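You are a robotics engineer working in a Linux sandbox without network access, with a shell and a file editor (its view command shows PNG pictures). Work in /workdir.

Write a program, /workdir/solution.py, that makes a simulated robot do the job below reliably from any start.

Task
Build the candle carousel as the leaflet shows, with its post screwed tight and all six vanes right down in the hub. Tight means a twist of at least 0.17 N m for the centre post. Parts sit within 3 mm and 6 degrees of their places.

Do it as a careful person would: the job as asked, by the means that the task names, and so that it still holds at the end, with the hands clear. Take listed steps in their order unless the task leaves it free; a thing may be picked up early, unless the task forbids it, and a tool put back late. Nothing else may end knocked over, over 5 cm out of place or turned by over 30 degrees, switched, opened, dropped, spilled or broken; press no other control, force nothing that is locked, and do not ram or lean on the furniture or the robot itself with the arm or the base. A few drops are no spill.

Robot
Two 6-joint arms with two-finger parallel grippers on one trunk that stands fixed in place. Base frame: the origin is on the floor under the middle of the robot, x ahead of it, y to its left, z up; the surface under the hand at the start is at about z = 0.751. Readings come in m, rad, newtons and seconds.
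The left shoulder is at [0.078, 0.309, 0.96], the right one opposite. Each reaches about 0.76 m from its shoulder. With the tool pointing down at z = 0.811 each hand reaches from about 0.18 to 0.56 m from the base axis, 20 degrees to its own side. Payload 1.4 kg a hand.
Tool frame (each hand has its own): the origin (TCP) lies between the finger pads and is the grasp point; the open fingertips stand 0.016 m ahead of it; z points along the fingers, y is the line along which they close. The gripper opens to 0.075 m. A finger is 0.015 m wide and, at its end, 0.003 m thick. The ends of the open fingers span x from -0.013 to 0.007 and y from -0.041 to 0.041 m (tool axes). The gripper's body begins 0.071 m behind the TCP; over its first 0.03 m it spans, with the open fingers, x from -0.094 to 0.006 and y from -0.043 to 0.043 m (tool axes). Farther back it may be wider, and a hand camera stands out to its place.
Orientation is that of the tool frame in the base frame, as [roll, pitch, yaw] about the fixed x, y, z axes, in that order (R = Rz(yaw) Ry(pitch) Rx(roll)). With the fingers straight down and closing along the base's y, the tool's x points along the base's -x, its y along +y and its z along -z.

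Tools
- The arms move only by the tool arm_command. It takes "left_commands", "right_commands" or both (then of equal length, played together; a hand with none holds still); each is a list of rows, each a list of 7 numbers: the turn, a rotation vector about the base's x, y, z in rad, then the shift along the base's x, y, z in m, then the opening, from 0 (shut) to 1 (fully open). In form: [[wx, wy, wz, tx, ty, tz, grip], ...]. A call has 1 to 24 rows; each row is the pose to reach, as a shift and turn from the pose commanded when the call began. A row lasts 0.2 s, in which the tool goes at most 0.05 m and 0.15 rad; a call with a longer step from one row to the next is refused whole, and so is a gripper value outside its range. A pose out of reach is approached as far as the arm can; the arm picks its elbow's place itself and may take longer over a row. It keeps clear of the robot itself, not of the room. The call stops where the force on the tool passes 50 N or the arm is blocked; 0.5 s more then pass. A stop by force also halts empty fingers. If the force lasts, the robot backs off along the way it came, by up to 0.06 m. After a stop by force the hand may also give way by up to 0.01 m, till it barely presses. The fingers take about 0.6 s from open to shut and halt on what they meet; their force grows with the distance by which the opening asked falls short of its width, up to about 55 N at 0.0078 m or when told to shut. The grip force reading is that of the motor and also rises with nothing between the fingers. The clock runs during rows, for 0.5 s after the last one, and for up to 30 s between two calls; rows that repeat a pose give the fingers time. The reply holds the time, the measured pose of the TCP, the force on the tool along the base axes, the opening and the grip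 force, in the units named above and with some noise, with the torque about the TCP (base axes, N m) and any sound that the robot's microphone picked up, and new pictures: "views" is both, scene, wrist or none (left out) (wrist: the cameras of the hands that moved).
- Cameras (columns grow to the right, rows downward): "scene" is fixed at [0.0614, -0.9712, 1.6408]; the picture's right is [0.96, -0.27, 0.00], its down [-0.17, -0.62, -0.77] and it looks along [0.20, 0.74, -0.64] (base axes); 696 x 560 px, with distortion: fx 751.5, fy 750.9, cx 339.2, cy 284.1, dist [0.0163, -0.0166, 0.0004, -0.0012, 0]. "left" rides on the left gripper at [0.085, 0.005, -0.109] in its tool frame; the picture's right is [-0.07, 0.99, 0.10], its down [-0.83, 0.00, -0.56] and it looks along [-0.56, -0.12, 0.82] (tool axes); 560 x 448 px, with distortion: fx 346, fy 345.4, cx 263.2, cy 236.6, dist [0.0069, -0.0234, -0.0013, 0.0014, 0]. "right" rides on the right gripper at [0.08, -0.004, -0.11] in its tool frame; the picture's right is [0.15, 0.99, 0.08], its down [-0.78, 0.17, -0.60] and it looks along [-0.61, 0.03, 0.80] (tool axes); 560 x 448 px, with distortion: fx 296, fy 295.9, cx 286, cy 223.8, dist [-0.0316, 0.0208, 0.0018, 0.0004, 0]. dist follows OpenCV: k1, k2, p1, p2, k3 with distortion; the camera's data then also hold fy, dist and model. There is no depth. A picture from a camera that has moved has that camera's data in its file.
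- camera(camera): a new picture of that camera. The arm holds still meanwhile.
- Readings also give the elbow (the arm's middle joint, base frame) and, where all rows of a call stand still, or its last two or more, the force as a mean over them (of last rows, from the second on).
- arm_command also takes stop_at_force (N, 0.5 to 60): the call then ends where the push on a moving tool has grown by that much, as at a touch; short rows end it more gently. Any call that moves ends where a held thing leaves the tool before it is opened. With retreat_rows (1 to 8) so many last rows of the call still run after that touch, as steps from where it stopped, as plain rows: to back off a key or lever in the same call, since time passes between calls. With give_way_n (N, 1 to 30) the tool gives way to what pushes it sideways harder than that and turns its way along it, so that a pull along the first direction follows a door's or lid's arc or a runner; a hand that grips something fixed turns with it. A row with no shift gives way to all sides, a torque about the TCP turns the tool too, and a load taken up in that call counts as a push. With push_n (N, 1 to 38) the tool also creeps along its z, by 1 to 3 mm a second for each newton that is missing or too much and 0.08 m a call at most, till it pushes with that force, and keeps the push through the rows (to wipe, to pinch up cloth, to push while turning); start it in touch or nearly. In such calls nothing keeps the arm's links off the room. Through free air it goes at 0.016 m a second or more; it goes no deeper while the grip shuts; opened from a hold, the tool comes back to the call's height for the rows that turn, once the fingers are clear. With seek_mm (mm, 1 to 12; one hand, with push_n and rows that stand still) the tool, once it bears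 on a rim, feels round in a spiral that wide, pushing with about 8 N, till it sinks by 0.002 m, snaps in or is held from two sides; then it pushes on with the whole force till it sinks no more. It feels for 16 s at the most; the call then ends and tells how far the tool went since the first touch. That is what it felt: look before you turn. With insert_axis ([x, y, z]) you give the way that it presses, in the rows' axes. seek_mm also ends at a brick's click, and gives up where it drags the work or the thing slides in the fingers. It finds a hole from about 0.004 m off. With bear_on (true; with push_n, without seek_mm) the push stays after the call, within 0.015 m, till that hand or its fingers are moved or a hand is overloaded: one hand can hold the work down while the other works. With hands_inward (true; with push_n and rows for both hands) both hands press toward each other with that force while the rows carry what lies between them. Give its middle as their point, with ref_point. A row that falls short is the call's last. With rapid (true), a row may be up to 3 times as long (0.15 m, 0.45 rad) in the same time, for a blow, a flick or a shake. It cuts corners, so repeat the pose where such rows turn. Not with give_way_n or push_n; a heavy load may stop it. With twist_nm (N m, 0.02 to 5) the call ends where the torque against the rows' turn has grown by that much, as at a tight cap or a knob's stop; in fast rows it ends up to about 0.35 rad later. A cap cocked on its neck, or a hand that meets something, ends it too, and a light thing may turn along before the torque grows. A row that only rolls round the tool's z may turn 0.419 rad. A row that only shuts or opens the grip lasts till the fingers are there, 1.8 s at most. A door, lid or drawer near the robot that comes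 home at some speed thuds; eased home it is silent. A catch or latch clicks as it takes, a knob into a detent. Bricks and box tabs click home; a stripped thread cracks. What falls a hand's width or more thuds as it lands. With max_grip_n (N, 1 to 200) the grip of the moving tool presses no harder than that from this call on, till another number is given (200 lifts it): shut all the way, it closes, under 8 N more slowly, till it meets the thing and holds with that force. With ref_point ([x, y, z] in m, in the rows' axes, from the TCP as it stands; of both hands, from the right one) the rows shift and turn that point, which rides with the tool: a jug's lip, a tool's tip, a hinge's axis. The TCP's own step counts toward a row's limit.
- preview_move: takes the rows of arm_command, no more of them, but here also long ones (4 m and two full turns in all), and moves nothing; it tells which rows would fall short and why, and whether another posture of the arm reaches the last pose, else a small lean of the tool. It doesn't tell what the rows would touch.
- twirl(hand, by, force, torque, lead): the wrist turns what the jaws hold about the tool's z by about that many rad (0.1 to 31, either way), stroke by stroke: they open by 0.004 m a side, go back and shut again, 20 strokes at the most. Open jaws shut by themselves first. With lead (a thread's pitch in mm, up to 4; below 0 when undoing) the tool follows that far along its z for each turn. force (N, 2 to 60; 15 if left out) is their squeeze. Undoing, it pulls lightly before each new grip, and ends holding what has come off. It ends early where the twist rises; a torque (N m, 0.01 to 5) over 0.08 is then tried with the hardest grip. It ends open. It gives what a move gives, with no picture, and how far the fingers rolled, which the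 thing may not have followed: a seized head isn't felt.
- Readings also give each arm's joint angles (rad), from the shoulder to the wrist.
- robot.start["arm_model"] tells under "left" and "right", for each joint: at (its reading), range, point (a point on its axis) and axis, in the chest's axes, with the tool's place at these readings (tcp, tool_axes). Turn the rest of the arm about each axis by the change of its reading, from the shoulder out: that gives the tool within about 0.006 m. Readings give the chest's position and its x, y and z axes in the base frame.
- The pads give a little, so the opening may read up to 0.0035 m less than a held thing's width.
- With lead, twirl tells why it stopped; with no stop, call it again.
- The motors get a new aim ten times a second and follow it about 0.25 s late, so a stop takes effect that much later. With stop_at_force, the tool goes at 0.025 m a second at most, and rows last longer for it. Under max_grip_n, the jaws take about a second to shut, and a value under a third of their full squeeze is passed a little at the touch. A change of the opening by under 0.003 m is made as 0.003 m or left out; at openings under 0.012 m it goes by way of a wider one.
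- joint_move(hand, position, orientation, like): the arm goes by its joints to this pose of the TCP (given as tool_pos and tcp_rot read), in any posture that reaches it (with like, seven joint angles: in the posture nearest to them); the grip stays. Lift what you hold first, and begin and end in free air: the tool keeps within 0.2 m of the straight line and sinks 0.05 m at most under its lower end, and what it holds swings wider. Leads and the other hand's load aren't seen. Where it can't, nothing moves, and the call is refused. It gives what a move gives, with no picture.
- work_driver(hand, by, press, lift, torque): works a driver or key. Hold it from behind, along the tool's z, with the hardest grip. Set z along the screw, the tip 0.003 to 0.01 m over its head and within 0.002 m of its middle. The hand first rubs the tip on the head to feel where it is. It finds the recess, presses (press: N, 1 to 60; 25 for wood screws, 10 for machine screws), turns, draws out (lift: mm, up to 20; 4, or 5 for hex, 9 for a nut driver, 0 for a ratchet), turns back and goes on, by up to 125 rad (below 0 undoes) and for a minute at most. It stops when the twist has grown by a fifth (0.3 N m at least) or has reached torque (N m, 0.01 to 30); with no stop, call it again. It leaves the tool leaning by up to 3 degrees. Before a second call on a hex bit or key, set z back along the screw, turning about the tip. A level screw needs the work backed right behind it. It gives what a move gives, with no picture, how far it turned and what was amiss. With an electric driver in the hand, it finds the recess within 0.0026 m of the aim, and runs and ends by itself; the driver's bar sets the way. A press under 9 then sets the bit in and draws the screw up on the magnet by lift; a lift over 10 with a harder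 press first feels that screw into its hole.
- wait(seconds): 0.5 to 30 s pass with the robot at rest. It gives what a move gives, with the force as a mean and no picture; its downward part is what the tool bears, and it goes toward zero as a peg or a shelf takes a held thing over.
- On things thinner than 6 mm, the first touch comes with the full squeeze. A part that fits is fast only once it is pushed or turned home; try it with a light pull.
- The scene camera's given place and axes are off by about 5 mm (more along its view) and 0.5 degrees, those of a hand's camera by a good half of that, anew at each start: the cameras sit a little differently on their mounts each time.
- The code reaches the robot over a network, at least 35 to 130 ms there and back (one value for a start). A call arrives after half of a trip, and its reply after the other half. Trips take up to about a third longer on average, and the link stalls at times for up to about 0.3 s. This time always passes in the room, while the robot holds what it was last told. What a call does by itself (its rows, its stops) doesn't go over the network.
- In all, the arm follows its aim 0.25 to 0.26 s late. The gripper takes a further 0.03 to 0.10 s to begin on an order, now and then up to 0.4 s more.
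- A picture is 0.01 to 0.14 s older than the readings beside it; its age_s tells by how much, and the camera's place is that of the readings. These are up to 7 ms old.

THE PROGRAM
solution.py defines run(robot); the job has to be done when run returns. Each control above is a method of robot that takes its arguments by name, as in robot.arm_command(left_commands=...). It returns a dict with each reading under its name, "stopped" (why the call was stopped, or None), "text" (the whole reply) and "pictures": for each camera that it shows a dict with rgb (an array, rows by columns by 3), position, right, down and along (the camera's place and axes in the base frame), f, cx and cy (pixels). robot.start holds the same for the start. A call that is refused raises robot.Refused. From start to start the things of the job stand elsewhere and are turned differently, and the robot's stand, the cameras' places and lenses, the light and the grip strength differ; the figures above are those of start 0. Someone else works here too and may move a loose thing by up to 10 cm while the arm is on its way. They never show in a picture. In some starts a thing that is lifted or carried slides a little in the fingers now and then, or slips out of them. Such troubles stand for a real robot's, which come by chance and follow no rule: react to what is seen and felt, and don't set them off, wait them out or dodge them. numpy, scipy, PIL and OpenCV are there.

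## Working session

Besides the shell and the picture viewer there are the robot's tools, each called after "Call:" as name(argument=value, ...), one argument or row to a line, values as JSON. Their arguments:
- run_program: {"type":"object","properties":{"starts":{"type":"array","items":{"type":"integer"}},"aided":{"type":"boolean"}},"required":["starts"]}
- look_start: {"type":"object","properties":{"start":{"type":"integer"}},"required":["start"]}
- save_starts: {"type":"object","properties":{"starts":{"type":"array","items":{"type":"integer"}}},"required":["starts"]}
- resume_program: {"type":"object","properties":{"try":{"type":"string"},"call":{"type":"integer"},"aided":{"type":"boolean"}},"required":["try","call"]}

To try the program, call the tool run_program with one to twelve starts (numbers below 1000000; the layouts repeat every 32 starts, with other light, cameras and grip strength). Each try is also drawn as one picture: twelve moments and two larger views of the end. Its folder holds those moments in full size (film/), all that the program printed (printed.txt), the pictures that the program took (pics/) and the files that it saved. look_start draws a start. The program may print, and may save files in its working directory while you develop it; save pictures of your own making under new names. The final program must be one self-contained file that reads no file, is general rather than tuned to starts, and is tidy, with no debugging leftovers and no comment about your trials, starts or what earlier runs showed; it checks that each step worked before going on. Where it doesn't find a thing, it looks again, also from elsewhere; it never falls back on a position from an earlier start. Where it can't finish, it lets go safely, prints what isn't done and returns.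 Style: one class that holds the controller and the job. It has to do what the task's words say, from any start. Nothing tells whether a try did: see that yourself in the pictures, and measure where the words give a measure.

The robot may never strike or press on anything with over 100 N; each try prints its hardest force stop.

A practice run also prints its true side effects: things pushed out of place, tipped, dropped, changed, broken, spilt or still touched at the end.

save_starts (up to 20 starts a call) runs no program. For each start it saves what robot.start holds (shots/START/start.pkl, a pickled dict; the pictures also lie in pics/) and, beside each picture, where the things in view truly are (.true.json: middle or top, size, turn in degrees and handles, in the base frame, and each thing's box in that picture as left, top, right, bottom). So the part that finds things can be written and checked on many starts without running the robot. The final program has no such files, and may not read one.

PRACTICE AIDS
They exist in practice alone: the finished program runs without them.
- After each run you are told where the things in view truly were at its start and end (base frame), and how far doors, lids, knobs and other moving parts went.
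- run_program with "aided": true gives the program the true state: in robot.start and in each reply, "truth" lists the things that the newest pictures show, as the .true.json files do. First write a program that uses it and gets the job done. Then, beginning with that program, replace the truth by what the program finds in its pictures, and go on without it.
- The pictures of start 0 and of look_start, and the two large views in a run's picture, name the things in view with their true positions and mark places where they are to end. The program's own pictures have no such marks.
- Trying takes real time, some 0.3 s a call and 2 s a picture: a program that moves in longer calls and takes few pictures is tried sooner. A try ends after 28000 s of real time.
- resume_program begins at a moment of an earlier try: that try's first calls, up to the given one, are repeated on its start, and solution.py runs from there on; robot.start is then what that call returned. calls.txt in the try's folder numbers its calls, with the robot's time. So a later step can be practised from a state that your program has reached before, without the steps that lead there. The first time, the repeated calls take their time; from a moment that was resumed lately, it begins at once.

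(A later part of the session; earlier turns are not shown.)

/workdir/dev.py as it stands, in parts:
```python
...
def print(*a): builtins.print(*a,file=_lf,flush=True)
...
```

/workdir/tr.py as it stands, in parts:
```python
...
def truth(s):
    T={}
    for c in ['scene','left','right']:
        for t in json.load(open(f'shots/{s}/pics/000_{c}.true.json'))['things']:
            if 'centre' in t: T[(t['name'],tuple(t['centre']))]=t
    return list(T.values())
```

```bash
cd /workdir && cat dev.py mk.sh core.py t4.py x1.py fake.py sn.py tr.py
```

```text
# ================================================================ development only
import pickle,time,builtins,os,traceback
np.set_printoptions(precision=3,suppress=True,linewidth=200)
_lf=open('out.txt','w')
def print(*a): builtins.print(*a,file=_lf,flush=True)
def mm(v): return (np.asarray(v)*1e3).round(1)
def tw(T): t=twist(T);return '%s deg %s mm'%((t[:3]/DEG).round(1),mm(t[3:]))
class Spy:
    def __init__(s,r): s.r=r;s.start=r.start;s.Refused=r.Refused;s.n=0;s.truth={};s.t=0;s.note(r.start)
    def note(s,r):
        s.t=r.get('time',s.t)
        if r.get('truth') is not None and r.get('pictures'): s.last_truth=r['truth']
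    def __getattr__(s,k):
        def f(**kw):
            r=getattr(s.r,k)(**kw);s.n+=1;s.note(r)
            ex=[l for l in r['text'].split('\n') if not l.startswith(('time','left_','right_','chest','taken','left joints','right joints'))]
            if ex:print('  #%d'%s.n,k,' | '.join(ex)[:260])
            return r
        return f
class Dev(Carousel):
    def __init__(s,robot):
        Carousel.__init__(s,Spy(robot));os.makedirs('views',exist_ok=True)
    def watch0(s,arm,P,az,el,far,gaze=20):
        V=s.viewpoints(arm,P,[far,far+.03,far+.06,far+.1],range(-15,100,10),gaze);d=unit((V@arm.mount)[:,:3,3]-P)
        w=pose(az*DEG*Z)[:3,:3]@[np.cos(el*DEG),0,np.sin(el*DEG)]
        s.travel(arm,s.choose(arm,V,angle(d,w)+3*norm((V@arm.mount)[:,:3,3]-P,axis=1),opening=OPEN),OPEN)
    def say(s,*a): print('#%d t%.0f'%(s.robot.n,s.robot.t),*a)
    def look(s,arm):
        v=Carousel.look(s,arm);v.n=s.robot.n;v.truth=getattr(s.robot,'last_truth',None)
        pickle.dump(dict(rgb=v.rgb.round().astype(np.uint8),valid=v.valid>0,focal=v.focal,centre=v.centre,T=v.T,tool=v.tool,told=v.told,side=arm.side,opening=v.opening,white=arm.white,other=(s.width(s.other(arm)),v.hands[1].T),truth=v.truth,scale=s.scale,table=s.table,things=[(t.kind,t.T) for t in s.things]),open('views/%03d.pkl'%v.n,'wb'))
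        return v
    def true(s,name,near=None):
        L=[t for t in s.robot.last_truth if t['name'].endswith(name) and 'centre' in t]
        if near is not None:L.sort(key=lambda t:norm(np.array(t['centre'])-near))
        return L
    def check(s,tag):
        s.say('CHECKPOINT',tag);pickle.dump({k:v for k,v in vars(s).items() if k not in('robot','reply')},open('state_%s.pkl'%tag,'wb'))
    def restore(s,path):
        vars(s).update(pickle.load(open(path,'rb')))
    def st(s,arm,tag=''):
        T=s.tool(arm);A=s.aim(arm)
        s.say(tag,'p',mm(T[:3,3]),'err',mm(T[:3,3]-A[:3,3]),(twist(T@inv(A))[:3]/DEG).round(1),'F',s.reply[arm.side+'_ft_force'],'M',s.reply[arm.side+'_ft_torque'],'w',mm(s.width(arm)),s.reply[arm.side+'_grasp_force'])
    def snap(s,view,things,tag,**k): cv2.imwrite('views/%03d_%s.jpg'%(view.n,tag),draw(view,things,text='%d %s'%(view.n,tag),**k),[1,92])
def draw(view,things,size=420,others=(),full=False,pad=12,text=None):
    U=[project(view,apply(t.T,outline(view,t,[o for o in [*things,*others] if o is not t]+view.hands,2)[0])) for t in things]
    uv=np.vstack(U+[np.zeros((0,2))]);ins=(uv>0).all(1)&(uv<view.valid.shape[::-1]).all(1)
    lo,hi=(np.zeros(2),np.array(view.valid.shape[::-1],float)) if full or not ins.any() else (uv[ins].min(0)-pad,uv[ins].max(0)+pad)
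    k=size/(hi-lo).max()
    im=cv2.warpAffine(view.rgb[...,::-1],np.array([[k,0,-lo[0]*k],[0,k,-lo[1]*k]]),(size,int(size*0.8) if full else size),flags=cv2.INTER_CUBIC).clip(0,255).astype(np.uint8)
    for j,u in enumerate(U):
        for p in ((u-lo)*k).clip(-1e4,1e4): cv2.circle(im,tuple((p*16).astype(int)),11 if k>1.5 else 5,[(255,255,0),(255,0,255),(0,255,0)][j%3],-1,cv2.LINE_AA,4)
    if text:cv2.putText(im,text,(2,12),0,0.42,(0,0,0),3);cv2.putText(im,text,(2,12),0,0.42,(0,255,255),1)
    return im
def resume(robot,path):
    s=Dev.__new__(Dev);s.robot=Spy(robot);s.reply=robot.start;os.makedirs('views',exist_ok=True);s.restore('/workdir/runs/'+path)
    for a in s.arms:vars(a).setdefault('droop',np.zeros(6));vars(a).setdefault('meant',inverse(a.shoulder,a.command)[0]+a.droop)
    s.set_scale(s.scale)
    for t in s.things:t.shape=s.shapes[t.kind]
    return s
#!/bin/sh
cd /workdir; cat src/[a-y]_*.py dev.py $1 > solution.py; python3 -m py_compile solution.py
import glob
open('/tmp/all.py','w').write(''.join(open(_f).read() for _f in sorted(glob.glob('/workdir/src/[a-y]_*.py'))));exec(compile(''.join(open(_f).read() for _f in sorted(glob.glob('/workdir/src/[a-y]_*.py'))),'/tmp/all.py','exec'))
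import pickle,time
from mont import mont
np.set_printoptions(precision=3,suppress=True,linewidth=170)
def draw(view,things,size=420,others=(),full=False,pad=12,text=None):
    U=[project(view,apply(t.T,outline(view,t,[o for o in [*things,*others] if o is not t]+view.hands,2)[0])) for t in things]
    uv=np.vstack(U+[np.zeros((0,2))]);ins=(uv>0).all(1)&(uv<view.valid.shape[::-1]).all(1)
    lo,hi=(np.zeros(2),np.array(view.valid.shape[::-1],float)) if full or not ins.any() else (uv[ins].min(0)-pad,uv[ins].max(0)+pad)
    k=size/(hi-lo).max()
    im=cv2.warpAffine(view.rgb[...,::-1],np.array([[k,0,-lo[0]*k],[0,k,-lo[1]*k]]),(size,int(size*0.8) if full else size),flags=cv2.INTER_CUBIC).clip(0,255).astype(np.uint8)
    for j,u in enumerate(U):
        for p in ((u-lo)*k).clip(-1e4,1e4): cv2.circle(im,tuple((p*16).astype(int)),11 if k>1.5 else 5,[(255,255,0),(255,0,255),(0,255,0)][j%3],-1,cv2.LINE_AA,4)
    if text:cv2.putText(im,text,(2,12),0,0.42,(0,0,0),3);cv2.putText(im,text,(2,12),0,0.42,(0,255,255),1)
    return im
def mm(v): return (np.asarray(v)*1e3).round(2)
def tw(T): t=twist(T);return '%s deg %s mm'%((t[:3]/DEG).round(1),mm(t[3:]))
def load(run,n):
    f=glob.glob('/workdir/runs/%s*/views/%03d.pkl'%(run,n))[0];d=pickle.load(open(f,'rb'));v=Record(**d);v.rgb=v.rgb.astype(np.float32);v.valid=v.valid.astype(np.float32);v.n=n
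    v.maps=colour_maps(v.rgb,v.white);v.hands=[Record(shape=gripper_shape(v.opening),T=v.tool),Record(shape=gripper_shape(v.other[0]),T=v.other[1])];return v
def things(v,shapes=None):
    S=shapes or part_shapes(v.scale);return [Record(kind=k,shape=S[k],T=T,doubt=doubt(5,20,10)) for k,T in v.things]
def shape_fit(make,p0,cases,prior=2.0,it=4):
    """cases: (view,thing,others); linearised fit of shape parameters with per-case 6-dof slack"""
    p=np.array(p0,float)
    for _ in range(it):
        S=make(p);H=np.eye(len(p))/prior**2;g=(np.array(p0)-p)/prior**2;tot=[]
        for v,t,oth in cases:
            t.shape=S;fit([v],[t],oth,FINE);e=find_edges(v,t,oth,1.5,True)
            r=((e.pixels-project(v,apply(t.T,e.points)))*e.normals).sum(1)
            def sd(S,T):
                out=[]
                for it_ in S.pieces+S.marks:
                    h=ConvexHull(project(v,apply(T,it_.corners))).equations;out.append((px@h[:,:2].T+h[:,2]).max(1))
                return np.array(out)
            px=project(v,apply(t.T,e.points));d0=sd(S,t.T);k=abs(d0).argmin(0);ar=np.arange(len(k))
            J=np.array([(d0-sd(make(p+0.05*np.eye(len(p))[i]),t.T))[k,ar]/0.05 for i in range(len(p))]).T
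            K=np.array([(d0-sd(S,t.T@pose(*(1e-5*np.eye(6)[i]).reshape(2,3))))[k,ar]/1e-5 for i in range(6)]).T
            w=e.weight/(0.25+r**2)/3;A=inv(K.T@(K*w[:,None])+np.diag(t.doubt**-2.));B=J.T@(K*w[:,None])
            H+=J.T@(J*w[:,None])-B@A@B.T;g+=J.T@(w*r)-B@A@K.T@(w*r);tot.append(np.median(abs(r)))
        p=p+np.linalg.solve(H,g)
    print('p',p.round(2),'\nsd',np.sqrt(np.diag(inv(H))).round(2),'res',np.round(tot,2));return p
class _U(pickle.Unpickler):
    pass
def state(run,tag='cal'):
    """controller + all views re-placed with the calibration"""
    D=glob.glob('/workdir/runs/%s'%run)[0];s=Carousel.__new__(Carousel);vars(s).update(pickle.load(open(D+'/state_%s.pkl'%tag,'rb')));s.set_scale(s.scale);V=[];TR={}
    for f in sorted(glob.glob(D+'/views/*.pkl')):
        v=load(D.split('/')[-1]+'/../'+D.split('/')[-1],int(f[-7:-4])) if 0 else loadf(f);v.arm=getattr(s,v.side);v.white=v.arm.white;v.maps=colour_maps(v.rgb,v.white);s.place_view(v);V.append(v)
        for t in v.truth or []:
            if 'centre' in t:TR[(t['name'],tuple(t['centre']))]=t
    return s,V,list(TR.values())
def loadf(f):
    v=Record(**pickle.load(open(f,'rb')));v.rgb=v.rgb.astype(np.float32);v.valid=v.valid.astype(np.float32);v.n=int(f.split('/')[-1][:-4])
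    v.hands=[Record(shape=gripper_shape(v.opening),T=v.tool),Record(shape=gripper_shape(v.other[0]),T=v.other[1])];return v
def bgr(v): return v.rgb[...,::-1].astype(np.uint8).copy()
RUNS=[('022_start%d'%s,'raw2') for s in(4,7,8,13,18,24,31)]+[('021_start3','cal'),('021_start30','cal')]
def named(TR,n): return [t for t in TR if t['name'].endswith(n)]
from core import *
import sys
NAMES={'base':'carousel base','post':'centre post','hub':'vane hub','candle':'candle','vane':'wooden vane','leaflet':'leaflet','post board':'post board','vane board':'vane board'}
CEN={'post':[0,0,72.8],'hub':[0,0,12],'candle':[0,0,37],'vane':[38.3,0,-5.5]}
IMS=[]
def report(s,TR,off):
    for t in s.things[1:]:
        c=s.spot(t,CEN.get(t.kind,[0,0,0]))-off;L=named(TR,NAMES[t.kind])
        if not L:continue
        u=min(L,key=lambda u:norm((u['centre']-c)[:2]));d=c-u['centre']
        if t.kind not in CEN:d[2]=c[2]-u['foot_top_z'][0]
        dy=wrap(heading(t.T[:3,0])-u['yaw']*DEG)/DEG if t.kind not in('post','candle','hub') else 0;dt=angle(t.T[:3,2],Z)/DEG-u['tilt']
        if norm(d)>.016 or abs(d[2])>.009 or abs(dy)>4 or abs(dt)>5 or t.match<.6 and t.kind in LIES or '-v' in sys.argv:print('  %-10s'%t.kind,mm(d).round(),'yaw %.0f tilt %.0f (%d)'%(dy,dt,u['tilt']),'match %.2f'%t.match);IMS.extend(draw(v,[t,s.make_thing(t.kind,t.log[3])][:1],250,s.things,pad=25) for v in t.log[2])
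if __name__=='__main__':
  for run,tag in [RUNS[int(i)] for i in sys.argv[1]]:
    s,V,TR=state(run,tag);V=V[:22];b=named(TR,'base')[0];off=s.base.T[:3,3]-[*b['centre'][:2],b['foot_top_z'][0]]
    s.base=s.make_thing('base',s.base.T);s.things=[s.base];t0=time.time()
    s.find_table(V);T=[time.time()-t0]
    for kind,n in(('post',1),('hub',1),('candle',4),('vane',6)):s.find_parts(kind,n,V);T.append(time.time()-t0)
    print(run,len(s.things),np.round(T),tw(s.bench));report(s,TR,off)
    pickle.dump([(t.kind,t.T) for t in s.things],open('v/things_%s.pkl'%run,'wb'))
  if IMS:mont(IMS[:24],'v/f%s.png'%sys.argv[1][0],6,1)
def run(robot):
    s=Dev(robot);R,L=s.right,s.left
    s.fixtures=[block((0.2,-1,0),(1,1,TABLE_GUESS+0.18)),block((0.62,-1,0),(1,1,TABLE_GUESS+0.28))]
    sights=[];TR={}
    s.park(L)
    for a in (R,L):
        V=s.tour(a);s.find_fingers(a,V)
        for v in V:TR.update({(t['name'],tuple(t['centre'])):t for t in v.truth if 'centre' in t})
        b=[t for t in TR.values() if t['name']=='carousel base'][0]
        s.base=s.make_thing('base',pose(b['yaw']*DEG*Z,b['centre'][:2]+[0.751]));s.things=[s.base]
        sights+=s.sight_base(a,5,[.32,.36,.41,.46]);s.park(a);s.st(a)
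    def cal(tag):
        s.check('raw'+tag);pickle.dump([(x.view.n,x.seen,x.spread,x.match) for x in sights],open('sights%s.pkl'%tag,'wb'))
        r=s.calibrate([x for x in sights if x.match>.45]);s.say('cal',min(x.match for x in sights).round(2),round(r,2),round(s.scale*1e3,3),round(b['size'][0]/.14,3),mm(s.base.T[:3,3]-(b['centre'][:2]+b['foot_top_z'][:1])),*[(a.offsets/DEG).round(1) for a in s.arms])
    cal('1')
    s.fixtures=[block(-np.array(t['size'])/2-.005,np.array(t['size'])/2+.005,T=pose(t['yaw']*DEG*Z,t['centre'])) for t in TR.values() if t['centre'][0]>.2 and t is not b]
    sights=[]
    for a in (R,L):sights+=s.sight_base(a,7,[.2,.24,.28,.33]);s.park(a)
    cal('2');s.check('cal')
# dry run: python3 fake.py state.pkl  (kinematics only)
import sys,os,pickle,numpy as np,time
from scipy.spatial.transform import Rotation as Ro
os.makedirs('/tmp/fake',exist_ok=True);os.chdir('/tmp/fake')
G={'__name__':'x'};exec(compile(open('/workdir/solution.py').read(),'/workdir/solution.py','exec'),G)
class Fake:
    Refused=KeyError
    def __init__(s,st):
        s.base=pickle.load(open('/workdir/shots/0/start.pkl','rb'));s.T={a.side:a.command for a in st['arms']};s.w={a.side:max(a.opening,0.02) for a in st['arms']};s.m={a.side:a.told_mount for a in st['arms']};s.t=0;s.start=s.rep()
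    def rep(s):
        r=dict(s.base,text='',stopped=None,time=s.t,truth=[])
        for k,T in s.T.items():r[k+'_tool_pos']=T[:3,3].tolist();r[k+'_tcp_rot']=Ro.from_matrix(T[:3,:3]).as_euler('xyz').tolist();r[k+'_width']=s.w[k]
        return r
    def arm_command(s,**kw):
        for k in s.T:
            if k+'_commands' in kw:
                r=np.array(kw[k+'_commands']);s.t+=0.2*len(r)+.6;T=G['pose'](r[-1,:3])@s.T[k];T[:3,3]=s.T[k][:3,3]+r[-1,3:6];s.T[k]=T;s.w[k]=r[-1,6]*0.075
        return s.rep()
    def camera(s,camera):
        p=dict(s.base['pictures'][camera]);C=s.T[camera]@s.m[camera];p.update(position=C[:3,3],right=C[:3,0],down=C[:3,1],along=C[:3,2]);return dict(pictures={camera:p},text='')
t=time.time()
try:G['run'](Fake(pickle.load(open('/workdir/runs/'+sys.argv[1],'rb'))))
finally:print(open('out.txt').read()[-3000:],time.time()-t)
import sys,glob,cv2,re
from mont import mont
D=glob.glob('runs/%s*'%sys.argv[1])[0];F=[f for f in sorted(glob.glob(D+'/views/*.jpg'),key=lambda f:int(f.split('/')[-1].split('_')[0])) if re.search(sys.argv[2],f.split('/')[-1])]
mont([cv2.imread(f) for f in F[:int(sys.argv[5]) if len(sys.argv)>5 else 24]],'v/a.png',int(sys.argv[3]),float(sys.argv[4]))
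import json,pickle
def truth(s):
    T={}
    for c in ['scene','left','right']:
        for t in json.load(open(f'shots/{s}/pics/000_{c}.true.json'))['things']:
            if 'centre' in t: T[(t['name'],tuple(t['centre']))]=t
    return list(T.values())
```

```bash
cd /workdir && ls old old/src2 && for f in old/x1.py old/x2.py old/x4.py old/x5.py old/x6.py; do echo "=== $f"; cat $f; done; cat mont.py
```

```text
old:
cal.pkl
e1.py
e2.py
e3.py
f1.py
f2.py
f3.py
f4.py
f5.py
f6.py
f7.py
f8.py
f9.py
kin.py
src2
top.py
vis0.py
x1.py
x2.py
x3.py
x4.py
x5.py
x6.py
xlib.py

old/src2:
a_geom.py
b_shapes.py
c_vision.py
d_room.py
m_class.py
=== old/x1.py
def run(robot):
    s=Dev(robot);R,L=s.right,s.left
    b=s.true('carousel base')[0];TR=s.robot.last_truth
    s.base=s.make_thing('base',pose(b['yaw']*DEG*Z,b['centre'][:2]+[0.751]));s.things=[s.base]
    B=s.base.T[:3,3]
    s.fixtures=[block((0.1,-1,0),(1,1,0.85)),block((B[0]-0.08,-1,0),(1,B[1]-0.25,0.94)),block((B[0]+0.19,-1,0),(1,1,1.03))]
    s.park(L);sights=s.sight_base(R);s.park(R);sights+=s.sight_base(L);s.park(L)
    t=time.time();s.say('cal',len(sights),s.calibrate(sights),time.time()-t,s.scale,tw(s.base.T),b)
    for a in s.arms:print(a.offsets/DEG,a.sag,tw(a.mount@inv(a.told_mount)))
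    s.fixtures=[block((B[0]+0.19,-1,0),(1,1,1.03))];k=s.scale
    for t in TR:
        kind={'centre post':'post','vane hub':'hub','thin red candle':'candle'}.get(t['name'])
        if kind:s.things.append(s.make_thing(kind,pose(t['yaw']*DEG*Z,t['centre'][:2]+t['foot_top_z'][:1])))
        if t['name']=='wooden vane':s.things.append(s.make_thing('vane',pose(t['yaw']*DEG*Z,t['centre'])@pose(-(t['tilt']>4)*t['tilt']*DEG*X)@shift(np.array([-38.3,0,5.5])*k)))
    s.check('cal')
    # carry the base by its stud
    az=heading(B-R.shoulder);G=shift(s.spot(s.base,[0,0,WASHER_TOP])+0.003*Z)@hand_turn(az,10*DEG)@shift([0,0,-0.016])
    s.travel(R,shift(0.04*Z)@G,0.025);s.glide(R,G);s.st(R,'at');s.grip(R,0,200);s.st(R,'grip')
    s.glide(R,shift(0.015*Z)@G,0.003,2);s.st(R,'lift');v=s.look(R);print(s.true('carousel base'))
    G=shift([-0.065,0.02,0])@G;s.glide(R,shift(0.015*Z)@G,0.008);s.st(R,'moved');s.glide(R,G,0.003,2);s.grip(R,0.03);s.glide(R,shift([0.02,0.02,0.06])@G,openings=OPEN)
    v=s.look(R);s.base.T=shift([-0.065,0.02,0])@s.base.T;slide_onto(v,s.base,'blue',40);fit([v],[s.base]);print(tw(s.base.T),s.true('carousel base'))
    post=[t for t in s.things if t.kind=='post'][0]
    def grasp():return shift(s.spot(post,[0,0,104]))@hand_turn(heading(post.T[:3,3]-R.shoulder),25*DEG)@shift([0.003,0,-0.008])
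    s.travel(R,grasp()@shift(-0.06*Z),0.06);v=s.look(R);post.doubt=doubt(0.5,1,8);slide_onto(v,post,'brown',30);fit([v],[post]);print('post',tw(post.T),post.match);s.snap(v,[post],'post')
    s.glide(R,grasp());s.settle(R,grasp(),8);v=s.look(R);fit([v],[post]);print('post',tw(post.T),post.match);s.snap(v,[post],'post');s.settle(R,grasp(),8)
    s.grip(R,0,30);s.st(R,'grip');R.load=post;R.hold=inv(s.tool(R))@post.T
    s.glide(R,shift(0.04*Z)@s.aim(R));v=s.look(R);post.doubt=doubt(3,1,2);fit([v],[post]);print('held',tw(inv(R.hold)@inv(v.tool)@post.T),post.match);R.hold=inv(v.tool)@post.T;s.snap(v,[post],'held')
    def goal(h):
        d=heading(s.base.T[:3,3]-R.shoulder);x=(hand_turn(d,25*DEG)@R.hold)[:3,0]
        return frame(s.spot(s.base,[0,0,STUD_TOP])+h*Z,Z,x)@inv(R.hold)
    s.travel(R,goal(0.02))
    for h in(0.02,0.005,0.004):
        s.settle(R,goal(h));s.st(R,'hover');v=s.look(R);s.base.doubt=doubt(0.5,3,3);fit([v],[post,s.base]);print('held',tw(inv(R.hold)@inv(v.tool)@post.T),post.match,'rel',tw(inv(s.base.T)@post.T),mm(np.sqrt(np.diag(post.spread))));R.hold=inv(v.tool)@post.T;s.snap(v,[post,s.base],'hover')
        print(mm(s.spot(post,[0,0,72.8])),tw(s.base.T),s.true('centre post'),s.true('carousel base'))
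    s.check('hover')
=== old/x2.py
def run(robot):
    s=resume(robot,'008_start0/state_hover.pkl');R,L=s.right,s.left
    s.base.T=s.base.T@shift(-0.003*Z);s.table-=0.003
    post=R.load;K=np.array([80,80,80,10,10,10.])
    def goal(h): return frame(s.spot(s.base,[0,0,STUD_TOP])+h*Z,s.base.T[:3,2],post.T[:3,0])@inv(R.hold)
    def rep(tag):
        s.st(R,tag);v=s.look(R);w=s.look(L);p=s.true('centre post')[0];b=s.true('carousel base')[0]
        post.doubt=doubt(3,1,3);s.base.doubt=doubt(.3,3,3);fit([v,w],[post,s.base]);R.hold=inv(v.tool)@post.T
        print('     post',p['centre'],p['yaw'],p['tilt'],p['foot_top_z'][0],'base',b['centre'],b['yaw'],'rel',mm(post.T[:3,3]-s.base.T[:3,3]),((post.T[:2,2]-s.base.T[:2,2])/DEG).round(1));return p['tilt']<10
    def push(poses,F,shake=0):
        q=s.joints(R,poses)[0];F=np.broadcast_to(F,len(q))
        s.play(R,np.array([a+jacobian(R.shoulder,a)@np.r_[0,0,0,0,0,-f]/K+(-1)**i*shake*DITHER for i,(a,f) in enumerate(zip(q,F))]))
    s.watch0(L,s.spot(s.base,[0,0,30]),100,20,0.2)
    rep('first');s.settle(R,goal(0.004));rep('hover');s.settle(R,goal(0.003));rep('hover')
    s.follow(R,between(s.aim(R),goal(-0.008),np.arange(1,25)/24),shake=0.4);rep('down')
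    G=goal(post.T[2,3]-s.spot(s.base,[0,0,STUD_TOP])[2])
    push(np.array([G]*12),np.linspace(0,4,12),0.3);rep('push')
    P=s.base.T[:3,3]
    def arc(G,a,b): return about(P,np.linspace(a,b,int(abs(a-b)/7)+2)[1:,None]*DEG*Z)@G
    push(arc(G,0,-45),4);rep('turn')
    s.follow(R,arc(G,-45,-45));s.check('turned');s.grip(R,0.04);R.load=None
    if not rep('open'):return
    for k in range(12):
        s.follow(R,arc(G,-45,45));s.grip(R,0,30)
        push(arc(G,45,-45),2);s.st(R,'  turned');s.follow(R,arc(G,-45,-45));s.grip(R,0.04)
        if not rep('stroke %d'%k):return
        s.check('s%d'%k)
=== old/x4.py
def run(robot):
    s=resume(robot,'014_start0/state_seated.pkl');R,L=s.right,s.left
    post=[t for t in s.things if t.kind=='post'][0];K=np.array([80,80,80,10,10,10.])
    def rep(tag):
        s.st(R,tag);w=s.look(L);p=s.true('centre post')[0];b=s.true('carousel base')[0]
        post.doubt=doubt(.3,1,3);s.base.doubt=doubt(.3,30,3);s.base.T=pose((b['yaw']+1.8)*DEG*Z,s.base.T[:3,3]);fit([w],[post,s.base])
        print('     post',p['centre'],p['yaw'],p['tilt'],p['foot_top_z'][0],'base',b['centre'],b['yaw'],'relyaw',(p['yaw']-b['yaw'])%360,'hand',round(heading(s.tool(R)[:3,1])/DEG,1),'rel',mm(post.T[:3,3]-s.base.T[:3,3]));return b['yaw']
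    def push(poses,F,M=0,shake=0):
        q=s.joints(R,poses)[0];F=np.broadcast_to(F,len(q));M=np.broadcast_to(M,len(q));shake=np.broadcast_to(shake,len(q))
        s.play(R,np.array([a+jacobian(R.shoulder,a)@np.r_[0,0,-m,0,0,-f]/K+(-1)**i*h*DITHER for i,(a,f,m,h) in enumerate(zip(q,F,M,shake))]))
    P=s.base.T[:3,3]
    def arc(G,a,b): return about(P,np.linspace(a,b,int(abs(a-b)/7)+2)[1:,None]*DEG*Z)@G
    s.base.T=pose(heading(s.base.T[:3,0])*Z,s.base.T[:3,3]);post.T=shift(s.spot(s.base,[0,0,WASHER_TOP]))
    def rep(tag):
        w=s.look(L);p=s.true('centre post')[0];b=s.true('carousel base')[0];q=inverse(R.shoulder,s.read_pose(R))[0]
        W=np.linalg.solve(jacobian(R.shoulder,q),K*(inverse(R.shoulder,R.command)[0]-q));r=s.tool(R)[:3,3]-P
        s.say(tag,'post',p['centre'],p['foot_top_z'][0],'base',b['yaw'],'relyaw',(p['yaw']-b['yaw'])%360,'slip',round((heading(s.tool(R)[:3,1])/DEG-p['yaw'])%360,1),'M',s.reply['right_ft_torque'],s.reply['left_ft_torque'],'roll',round(10*(inverse(R.shoulder,R.command)[0]-q)[5],3))
    for k in range(2):
        if k==0:
            v=s.look(R);post.doubt=doubt(1,1,3);s.base.doubt=doubt(.3,30,3);fit([v,s.look(L)],[post,s.base]);P=s.base.T[:3,3]
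            G=shift(s.spot(post,[0,0,104]))@hand_turn(heading(P-R.shoulder),25*DEG)@shift([0.003,0,-0.006])
        s.follow(R,arc(G,-45,45));s.settle(R,arc(G,0,45)[-1]);s.grip(R,0,200)
        if k==0:
            c,yaw,lean=grid(range(4),np.arange(-60,61,10)*DEG,np.arange(25,61,5)*DEG).T
            C=shift(s.spot(s.base,CUPS[c.astype(int)]+[0,0,CUP_TOP-4]))@hand_turn(heading(P-L.shoulder)+yaw,lean)@shift([0,0,-0.010])
            room=s.clearance(L,C,0.034,[s.base])-9*(s.joints(L,C)[1]<0.1);i=room.argmax();print(room[i],yaw[i]/DEG,lean[i]/DEG,s.clearance(L,C[i:i+1],0.034));C=C[i]
            s.travel(L,C@shift(-0.04*Z),0.034);s.glide(L,C,0.005);s.settle(L,C);print(s.grip(L,0,200));robot.camera(camera='scene')
        rep('held')
        for a in range(45,-45,-5):
            push(about(P,np.r_[np.linspace(a,a-5,4)[1:],[a-5]*5][:,None]*DEG*Z)@G,0);rep(a-5)
        push(np.array([s.tool(R)]*2),0);s.grip(R,0.034);rep('open');break
=== old/x5.py
def both(s,arm,things,tag,others=()):
    v=s.look(arm);w=s.look(s.other(arm));W=fit([v,w],things,[t for t in s.things if not any(t is u for u in things)])
    if arm.load:arm.hold=inv(v.tool)@arm.load.T
    for x in W:s.snap(x,things[:1],tag,others=things[1:],pad=35)
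    s.say(tag,tw(inv(things[1].T)@things[0].T),'lean',((things[0].T[:2,2]-things[1].T[:2,2])/DEG).round(1),[round(t.match,2) for t in things])
def pick(s,arm,t,grasp,opening,force,stuff):
    s.travel(arm,shift(0.05*Z)@grasp(),OPEN);v=s.look(arm);t.doubt=doubt(.5,30,10,2);slide_onto(v,t,stuff,40);fit([v],[t])
    s.glide(arm,shift(0.02*Z)@grasp(),opening=opening);w=s.look(arm);fit([w,v],[t]);s.snap(w,[t],'pick')
    s.glide(arm,grasp(),.004);s.settle(arm,grasp(),1*MM,12);s.grip(arm,0,force);s.st(arm,'grip');arm.load=t;arm.hold=inv(s.tool(arm))@t.T
    s.glide(arm,shift(0.04*Z)@s.aim(arm),0.004,shake=0.5);v=s.look(arm);t.doubt=doubt(3,3,3);fit([v],[t]);s.say('held',tw(inv(arm.hold)@inv(v.tool)@t.T),t.match);arm.hold=inv(v.tool)@t.T
def run(robot):
    s=resume(robot,'014_start0/state_seated.pkl');R,L=s.right,s.left;R.droop*=0
    s.things=[t for t in s.things if t.kind!='post'];B=s.base;B.kind='stand';B.shape=s.shapes['stand'];B.T=pose(heading(B.T[:3,0])*Z,B.T[:3,3])
    for t in s.things[1:]:t.T=shift([0.005,0.012,-0.002])@t.T
    s.glide(R,shift(0.04*Z)@s.aim(R)@shift(-0.03*Z),opening=OPEN);fit([s.look(R),s.look(L)],[B]);s.park(L);B.doubt=doubt(.5,3,3)
    c=[t for t in s.things if t.kind=='candle'][0];hub=[t for t in s.things if t.kind=='hub'][0]
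    pick(s,R,c,lambda:shift(s.spot(c,[0,0,58]))@hand_turn(heading(c.T[:3,3]-R.shoulder),20*DEG)@shift([0.003,0,-0.006]),0.035,15,'red')
    k=norm(s.spot(B,CUPS)-R.shoulder,axis=1).argmin();x=(hand_turn(heading(B.T[:3,3]-R.shoulder),20*DEG)@R.hold)[:3,0]
    def goal(p,h):return frame(s.spot(B,p)+h*Z,B.T[:3,2],x)@inv(R.hold)
    P=CUPS[k]+Z*CUP_TOP
    s.travel(R,goal(P,0.012));s.watch(L,s.spot(B,P));both(s,R,[c,B],'c0')
    for h in(0.006,0.003):s.settle(R,goal(P,h));both(s,R,[c,B],'c1')
    s.follow(R,between(s.aim(R),goal(P,-0.018),np.arange(1,25)/24),shake=0.4);s.st(R,'down');both(s,R,[c,B],'c2')
    s.glide(R,s.tool(R));s.grip(R,0.03);R.load=None;s.glide(R,shift(0.02*Z)@s.aim(R)@shift(-0.03*Z));both(s,R,[c,B],'c3');print(s.true('candle',B.T[:3,3])[0]);R.droop*=0
    hub.T=hub.T@pose(0*Z)
    pick(s,R,hub,lambda:shift(s.spot(hub,[0,0,17]))@hand_turn(heading(hub.T[:3,3]-R.shoulder),25*DEG)@shift([0.002,0,-0.008]),OPEN,25,'red')
    x=(hand_turn(heading(B.T[:3,3]-R.shoulder),25*DEG)@R.hold)[:3,0];P=Z*(WASHER_TOP+PIN_TOP)
    s.travel(R,goal(P,0.04));s.watch0(L,hub.T[:3,3],110,-35,0.17,10);s.snap(s.look(L),[hub],'under')
    s.glide(R,goal(P,0.012));s.watch(L,s.spot(B,P-Z*30),10);both(s,R,[hub,B],'h0')
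    for h in(0.006,0.003):s.settle(R,goal(P,h));both(s,R,[hub,B],'h1')
    s.follow(R,between(s.aim(R),goal(P,-0.028),np.arange(1,25)/24),shake=0.4);s.st(R,'down');both(s,R,[hub,B],'h2')
    s.glide(R,s.tool(R));s.grip(R,OPEN);R.load=None;s.glide(R,shift(0.01*Z)@s.aim(R)@shift(-0.03*Z));both(s,R,[hub,B],'h3');print(s.true('hub'),s.true('centre post'));R.droop*=0
    s.check('hub')
=== old/x6.py
def both(s,arm,things,tag,others=()):
    v=s.look(arm);w=s.look(s.other(arm));W=fit([v,w],things,[t for t in s.things if not any(t is u for u in things)])
    if arm.load:arm.hold=inv(v.tool)@arm.load.T
    for x in W:s.snap(x,things[:1],tag,others=things[1:],pad=35)
    s.say(tag,tw(inv(things[1].T)@things[0].T),'lean',((things[0].T[:2,2]-things[1].T[:2,2])/DEG).round(1),np.round([t.match for t in things],2))
def run(robot):
    s=resume(robot,'017_start0/state_hub.pkl');R,L=s.right,s.left;B=s.base
    s.things.remove([t for t in s.things if t.kind=='candle'][0]) if 0 else None
    c=[t for t in s.things if t.kind=='candle'][0];s.things=[t for t in s.things if t is not c]
    hub=[t for t in s.things if t.kind=='hub'][0];s.park(R)
    V=sorted([t for t in s.things if t.kind=='vane' and t.T[2,2]>.99],key=lambda t:t.T[0,3])
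    for t,side,lean in zip(V[1:],(180,180),(0,15)):
        def grasp():return t.T@shift(np.array([9,0,1.5])*s.scale)@pose(lean*DEG*X)@hand_turn(side*DEG,22*DEG)@shift([0.0007,0,-0.011])
        L.droop*=0;s.travel(L,shift(0.05*Z)@grasp(),OPEN);v=s.look(L);t.doubt=doubt(2,5,10,2);slide_onto(v,t,'pale',40);fit([v],[t])
        s.glide(L,shift(0.02*Z)@grasp(),opening=0.03);w=s.look(L);fit([w,v],[t]);s.snap(w,[t],'pick')
        s.glide(L,shift(0.004*Z)@grasp(),.004,opening=0.02);s.settle(L,grasp(),.6*MM,12,.7);s.grip(L,0,7 if lean else 25);s.st(L,'grip');L.load=t;L.hold=inv(s.tool(L))@t.T
        s.glide(L,shift(0.035*Z)@s.aim(L),0.0016,shake=0.5);s.st(L,'lifted');print(s.reply['text'][:200],s.reply['stopped']);v=s.look(L);print(s.true('vane board')[:1]);s.grip(L,0,200);s.st(L,'hard');v=s.look(L)
        t.doubt=doubt(10,3,3);fit([v],[t]);s.say('held',tw(inv(L.hold)@inv(v.tool)@t.T),t.match);L.hold=inv(v.tool)@t.T;s.snap(v,[t],'held')
        C=hub.T@pose(np.arange(6)[:,None]*60*DEG*Z);sl=s.joints(L,C@shift(np.array([SLOT_R,0,HUB_TOP+TAB_DEPTH+12])*s.scale)@inv(L.hold))[1];print(sl)
        for u in V:
            if u is not t and u.T[2,3]>.9:sl[angle(C[:,:3,0],u.T[:3,0]).argmin()]=-5
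        hub.T=C[sl.argmax()]
        def goal(h):return hub.T@shift(np.array([SLOT_R,0,HUB_TOP+TAB_DEPTH])*s.scale+h*Z)@inv(L.hold)
        print('slack',s.joints(L,goal(.012))[1],'target',mm(np.array([SLOT_R,0,HUB_TOP+TAB_DEPTH])*s.scale))
        s.travel(L,goal(0.012));s.watch(R,s.spot(hub,[SLOT_R,0,HUB_TOP+8]),25,.17);t.doubt=doubt(3,3,3);hub.doubt=doubt(3,10,3);both(s,L,[t,hub,B],'v0')
        for h in(0.007,0.003):s.settle(L,goal(h),.3*MM);s.st(L,'settled');both(s,L,[t,hub,B],'v1')
        s.follow(L,between(s.aim(L),goal(-0.006),np.arange(1,25)/24),shake=0.4);s.st(L,'down');both(s,L,[t,hub,B],'v2')
        f0=0
        for f in(2,4,7,10,14,18,22):
            G=goal(t.T[2,3]-s.spot(hub,[0,0,HUB_TOP+TAB_DEPTH])[2]-0.001);s.follow(L,[G]*14,np.r_[[.6]*10,.3,0,0,0],np.linspace(f0,3*f-2*f0,14).clip(0,f));f0=f;s.st(L,'push%d'%f);both(s,L,[t,hub,B],'v3')
            if t.T[2,3]-hub.T[2,3]<0.035:break
        s.follow(L,[s.tool(L)]*10,0,np.linspace(f,0,10));s.grip(L,0.013);L.load=None;s.glide(L,shift(0.015*Z)@s.aim(L),.003);s.grip(L,.05);both(s,L,[t,hub,B],'v4');print([(x['centre'],x['yaw'],x['tilt'],x['foot_top_z']) for x in(s.true('hub')[0],s.true('wooden vane',hub.T[:3,3])[0])])
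        s.check('v')
import sys,cv2,numpy as np
def mont(files,out,cols=3,scale=1.0,crop=None):
    ims=[]
    for f in files:
        im=cv2.imread(f) if isinstance(f,str) else f
        if crop: im=im[crop[1]:crop[3],crop[0]:crop[2]]
        im=cv2.resize(im,None,fx=scale,fy=scale,interpolation=cv2.INTER_CUBIC if scale>1 else cv2.INTER_AREA)
        if isinstance(f,str): cv2.putText(im,f[-28:],(2,12),0,0.4,(0,255,255),1)
        ims.append(im)
    h=max(i.shape[0] for i in ims);w=max(i.shape[1] for i in ims)
    rows=(len(ims)+cols-1)//cols
    M=np.zeros((rows*h,cols*w,3),np.uint8)
    for k,i in enumerate(ims): M[k//cols*h:k//cols*h+i.shape[0],k%cols*w:k%cols*w+i.shape[1]]=i
    cv2.imwrite(out,M)
if __name__=='__main__':
    mont(sys.argv[4:],sys.argv[1],int(sys.argv[2]),float(sys.argv[3]))
```

View /workdir/start0/pics/000_scene.png

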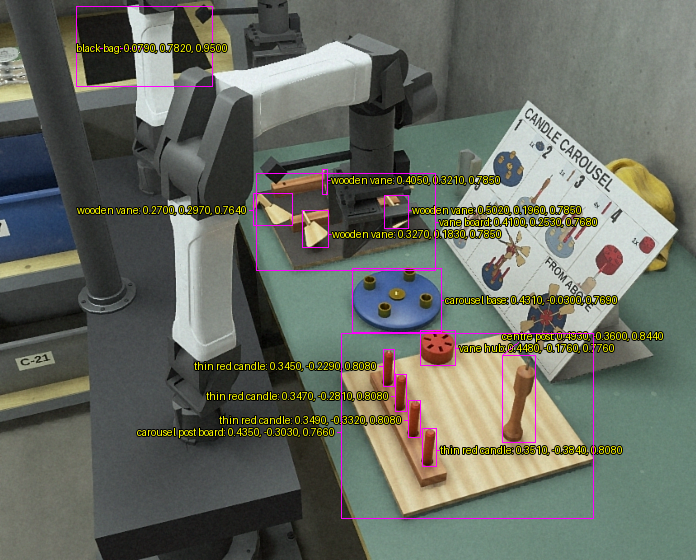

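```bash
cd /workdir && cat > /tmp/l.py <<'E'
import sys;sys.path.insert(0,'/workdir')
from tr import truth
import numpy as np
RS,LS=np.array([.06,-.3]),np.array([.06,.3])
for s in range(32):
    T=truth(s)
    def g(n):return [t for t in T if t['name'].endswith(n)]
    o='%2d'%s
    for n in('carousel base','post board','vane board','leaflet'):
        L=g(n)
        o+=' |%s'%n[-10:-6]+(' %.2f %.2f %4d'%(*L[0]['centre'][:2],L[0]['yaw']) if L else ' -')
    for n in('centre post','vane hub'):
        L=g(n)
        o+=' |%s'%n[-4:]+(' r%.2f t%d'%(np.linalg.norm(L[0]['centre'][:2]-RS),L[0]['tilt']) if L else ' -')
    o+=' |c %.2f'%max([0]+[np.linalg.norm(t['centre'][:2]-RS) for t in g('candle')])
    o+=' |v '+' '.join('%.2f%s'%(np.linalg.norm(t['centre'][:2]-LS),'*'*(t['tilt']>4)) for t in sorted(g('wooden vane'),key=lambda t:t['centre'][0]))
    print(o)
E
python3 /tmp/l.py
```

```text
 0 |ouse 0.43 -0.03 -178 |post 0.43 -0.30  -88 |vane 0.41 0.25  -86 |l - |post r0.44 t0 | hub r0.41 t0 |c 0.30 |v 0.21* 0.29 0.35 0.37 0.45 0.48*
 1 |ouse 0.50 -0.05    3 |post - |vane 0.52 0.26  -93 |l - |post r0.55 t0 | hub r0.50 t0 |c 0.40 |v 0.39 0.38 0.48* 0.47 0.55 0.55
 2 |ouse 0.47 0.14  142 |post 0.47 -0.17  -91 |vane 0.46 0.42 -109 |l - |post r0.45 t0 | hub r0.48 t0 |c 0.39 |v 0.32 0.40 0.40* 0.45 0.46 0.52
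 3 |ouse 0.44 0.14 -176 |post 0.45 -0.17  -85 |vane 0.38 0.39  -88 |l - |post r0.46 t0 | hub r0.48 t0 |c 0.36 |v 0.28 0.23 0.35 0.32 0.43 0.41
 4 |ouse 0.44 0.13  -36 |post 0.49 -0.14  -89 |vane 0.43 0.44  -82 |l 0.72 0.19  -84 |post r0.53 t0 | hub r0.51 t0 |c 0.41 |v 0.24* 0.31* 0.42 0.40* 0.50 0.51*
 5 |ouse 0.37 0.10   16 |post 0.43 -0.19  -81 |vane 0.38 0.37  -83 |l 0.67 0.08  -86 |post r0.43 t0 | hub r0.44 t0 |c 0.32 |v 0.25* 0.24 0.34 0.33 0.43 0.42
 6 |ouse 0.44 -0.04   27 |post 0.46 -0.30  -92 |vane 0.46 0.27  -81 |l - |post r0.45 t0 | hub r0.45 t0 |c 0.33 |v 0.30 0.34 0.39 0.42 0.48 0.50
 7 |ouse 0.40 0.05  124 |post 0.45 -0.29  -85 |vane 0.47 0.31  -95 |l 0.72 -0.00  -92 |post r0.47 t0 | hub r0.42 t0 |c 0.32 |v 0.29* 0.32 0.41 0.42* 0.51 0.53*
 8 |ouse 0.54 0.14   39 |post - |vane 0.53 0.42  -92 |l - |post r0.61 t0 | hub r0.59 t0 |c 0.47 |v 0.36* 0.43 0.47 0.51 0.56 0.69*
 9 |ouse 0.47 -0.09 -169 |post 0.41 -0.37  -94 |vane 0.49 0.22 -101 |l 0.71 -0.11  -96 |post r0.44 t0 | hub r0.41 t0 |c 0.30 |v 0.29* 0.35 0.43* 0.44 0.54* 0.53
10 |ouse 0.50 -0.02  140 |post 0.44 -0.30  -89 |vane 0.50 0.24  -91 |l - |post r0.46 t0 | hub r0.42 t0 |c 0.30 |v 0.37 0.36 0.44 0.48* 0.54 0.53
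11 |ouse 0.46 0.10  171 |post 0.43 -0.21  -88 |vane 0.48 0.42 -105 |l 0.72 0.07  -93 |post r0.46 t0 | hub r0.42 t0 |c 0.33 |v 0.34 0.41 0.41 0.47 0.48 0.53
12 |ouse 0.40 -0.06   82 |post 0.39 -0.34  -87 |vane 0.45 0.25 -101 |l 0.68 -0.17  -95 |post r0.39 t0 | hub r0.35 t0 |c 0.28 |v 0.31 0.32 0.39 0.40 0.48 0.49
13 |ouse 0.41 0.07    2 |post 0.46 -0.20  -96 |vane 0.45 0.39  -96 |l - |post r0.46 t0 | hub r0.49 t0 |c 0.38 |v 0.25* 0.36 0.38* 0.43 0.47 0.56*
14 |ouse 0.44 -0.12  -14 |post 0.40 -0.34  -94 |vane 0.43 0.24  -88 |l - |post r0.42 t0 | hub r0.38 t0 |c 0.28 |v 0.27* 0.29 0.40* 0.37 0.45 0.47
15 |ouse 0.50 -0.04  -50 |post 0.53 -0.35  -89 |vane 0.55 0.22  -92 |l - |post r0.56 t0 | hub r0.51 t0 |c 0.41 |v 0.36* 0.42 0.50 0.49 0.58 0.57
16 |ouse 0.50 0.13  -31 |post 0.47 -0.17  -78 |vane 0.44 0.39  -86 |l - |post r0.47 t0 | hub r0.53 t0 |c 0.36 |v 0.31* 0.30 0.41 0.39 0.50 0.48
17 |ouse 0.46 -0.01  165 |post 0.47 -0.30  -87 |vane 0.46 0.31  -97 |l - |post r0.46 t0 | hub r0.44 t0 |c 0.34 |v 0.29* 0.31 0.39 0.41 0.48 0.53*
18 |ouse 0.46 0.08  -77 |post 0.45 -0.20  -83 |vane 0.46 0.40 -102 |l - |post r0.47 t0 | hub r0.47 t0 |c 0.34 |v 0.31 0.38 0.37* 0.42* 0.47 0.52
19 |ouse 0.52 -0.10  -80 |post - |vane - |l - |post r0.58 t0 | hub r0.50 t0 |c 0.45 |v 0.46 0.44 0.55* 0.53 0.63 0.62
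20 |ouse 0.39 0.16   90 |post 0.47 -0.16 -103 |vane 0.43 0.48  -76 |l - |post r0.45 t0 | hub r0.54 t0 |c 0.41 |v 0.36 0.33 0.43* 0.39* 0.51 0.49
21 |ouse 0.42 -0.11  155 |post 0.42 -0.40  -91 |vane 0.48 0.18 -100 |l - |post r0.43 t0 | hub r0.45 t0 |c 0.32 |v 0.37 0.35 0.47* 0.44 0.54 0.53
22 |ouse 0.52 0.14 -179 |post 0.55 -0.19  -69 |vane 0.51 0.45 -104 |l - |post r0.58 t0 | hub r0.51 t0 |c 0.44 |v 0.42* 0.38 0.44 0.51 0.52 0.57
23 |ouse 0.50 -0.12  170 |post 0.51 -0.40  -82 |vane - |l - |post r0.54 t0 | hub r0.49 t0 |c 0.42 |v 0.39* 0.45 0.54* 0.51 0.62 0.65*
24 |ouse 0.47 0.06  -79 |post 0.42 -0.20  -98 |vane 0.47 0.36  -90 |l - |post r0.42 t0 | hub r0.49 t20 |c 0.34 |v 0.33 0.35 0.38* 0.43 0.51 0.50
25 |ouse 0.57 0.05  109 |post 0.52 -0.26  -82 |vane 0.51 0.32  -89 |l - |post r0.52 t0 | hub r0.47 t0 |c 0.39 |v 0.37 0.37 0.45* 0.46* 0.54 0.54
26 |ouse 0.50 0.14  157 |post 0.47 -0.19  -87 |vane 0.51 0.39  -99 |l - |post r0.48 t0 | hub r0.50 t0 |c 0.37 |v 0.36* 0.36* 0.44 0.49 0.53 0.57
27 |ouse 0.47 0.12   62 |post 0.47 -0.21  -76 |vane 0.48 0.40  -87 |l - |post r0.51 t0 | hub r0.48 t0 |c 0.35 |v 0.32* 0.34 0.45 0.43 0.53 0.51
28 |ouse 0.55 -0.00   83 |post 0.46 -0.29 -107 |vane 0.51 0.31 -114 |l - |post r0.45 t0 | hub r0.43 t0 |c 0.35 |v 0.36 0.42 0.42* 0.48 0.51 0.55
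29 |ouse 0.44 -0.05  -36 |post 0.42 -0.34  -94 |vane 0.46 0.26  -94 |l 0.71 -0.07  -96 |post r0.43 t0 | hub r0.41 t0 |c 0.28 |v 0.32 0.31 0.40 0.40 0.49 0.49
30 |ouse 0.52 0.12  111 |post 0.53 -0.16  -92 |vane 0.55 0.42  -99 |l - |post r0.56 t0 | hub r0.54 t0 |c 0.44 |v 0.40 0.46 0.48 0.53 0.56 0.65*
31 |ouse 0.44 0.02 -168 |post 0.40 -0.27  -88 |vane 0.43 0.31  -95 |l - |post r0.42 t0 | hub r0.40 t0 |c 0.27 |v 0.23* 0.26* 0.37* 0.39 0.46 0.47
```

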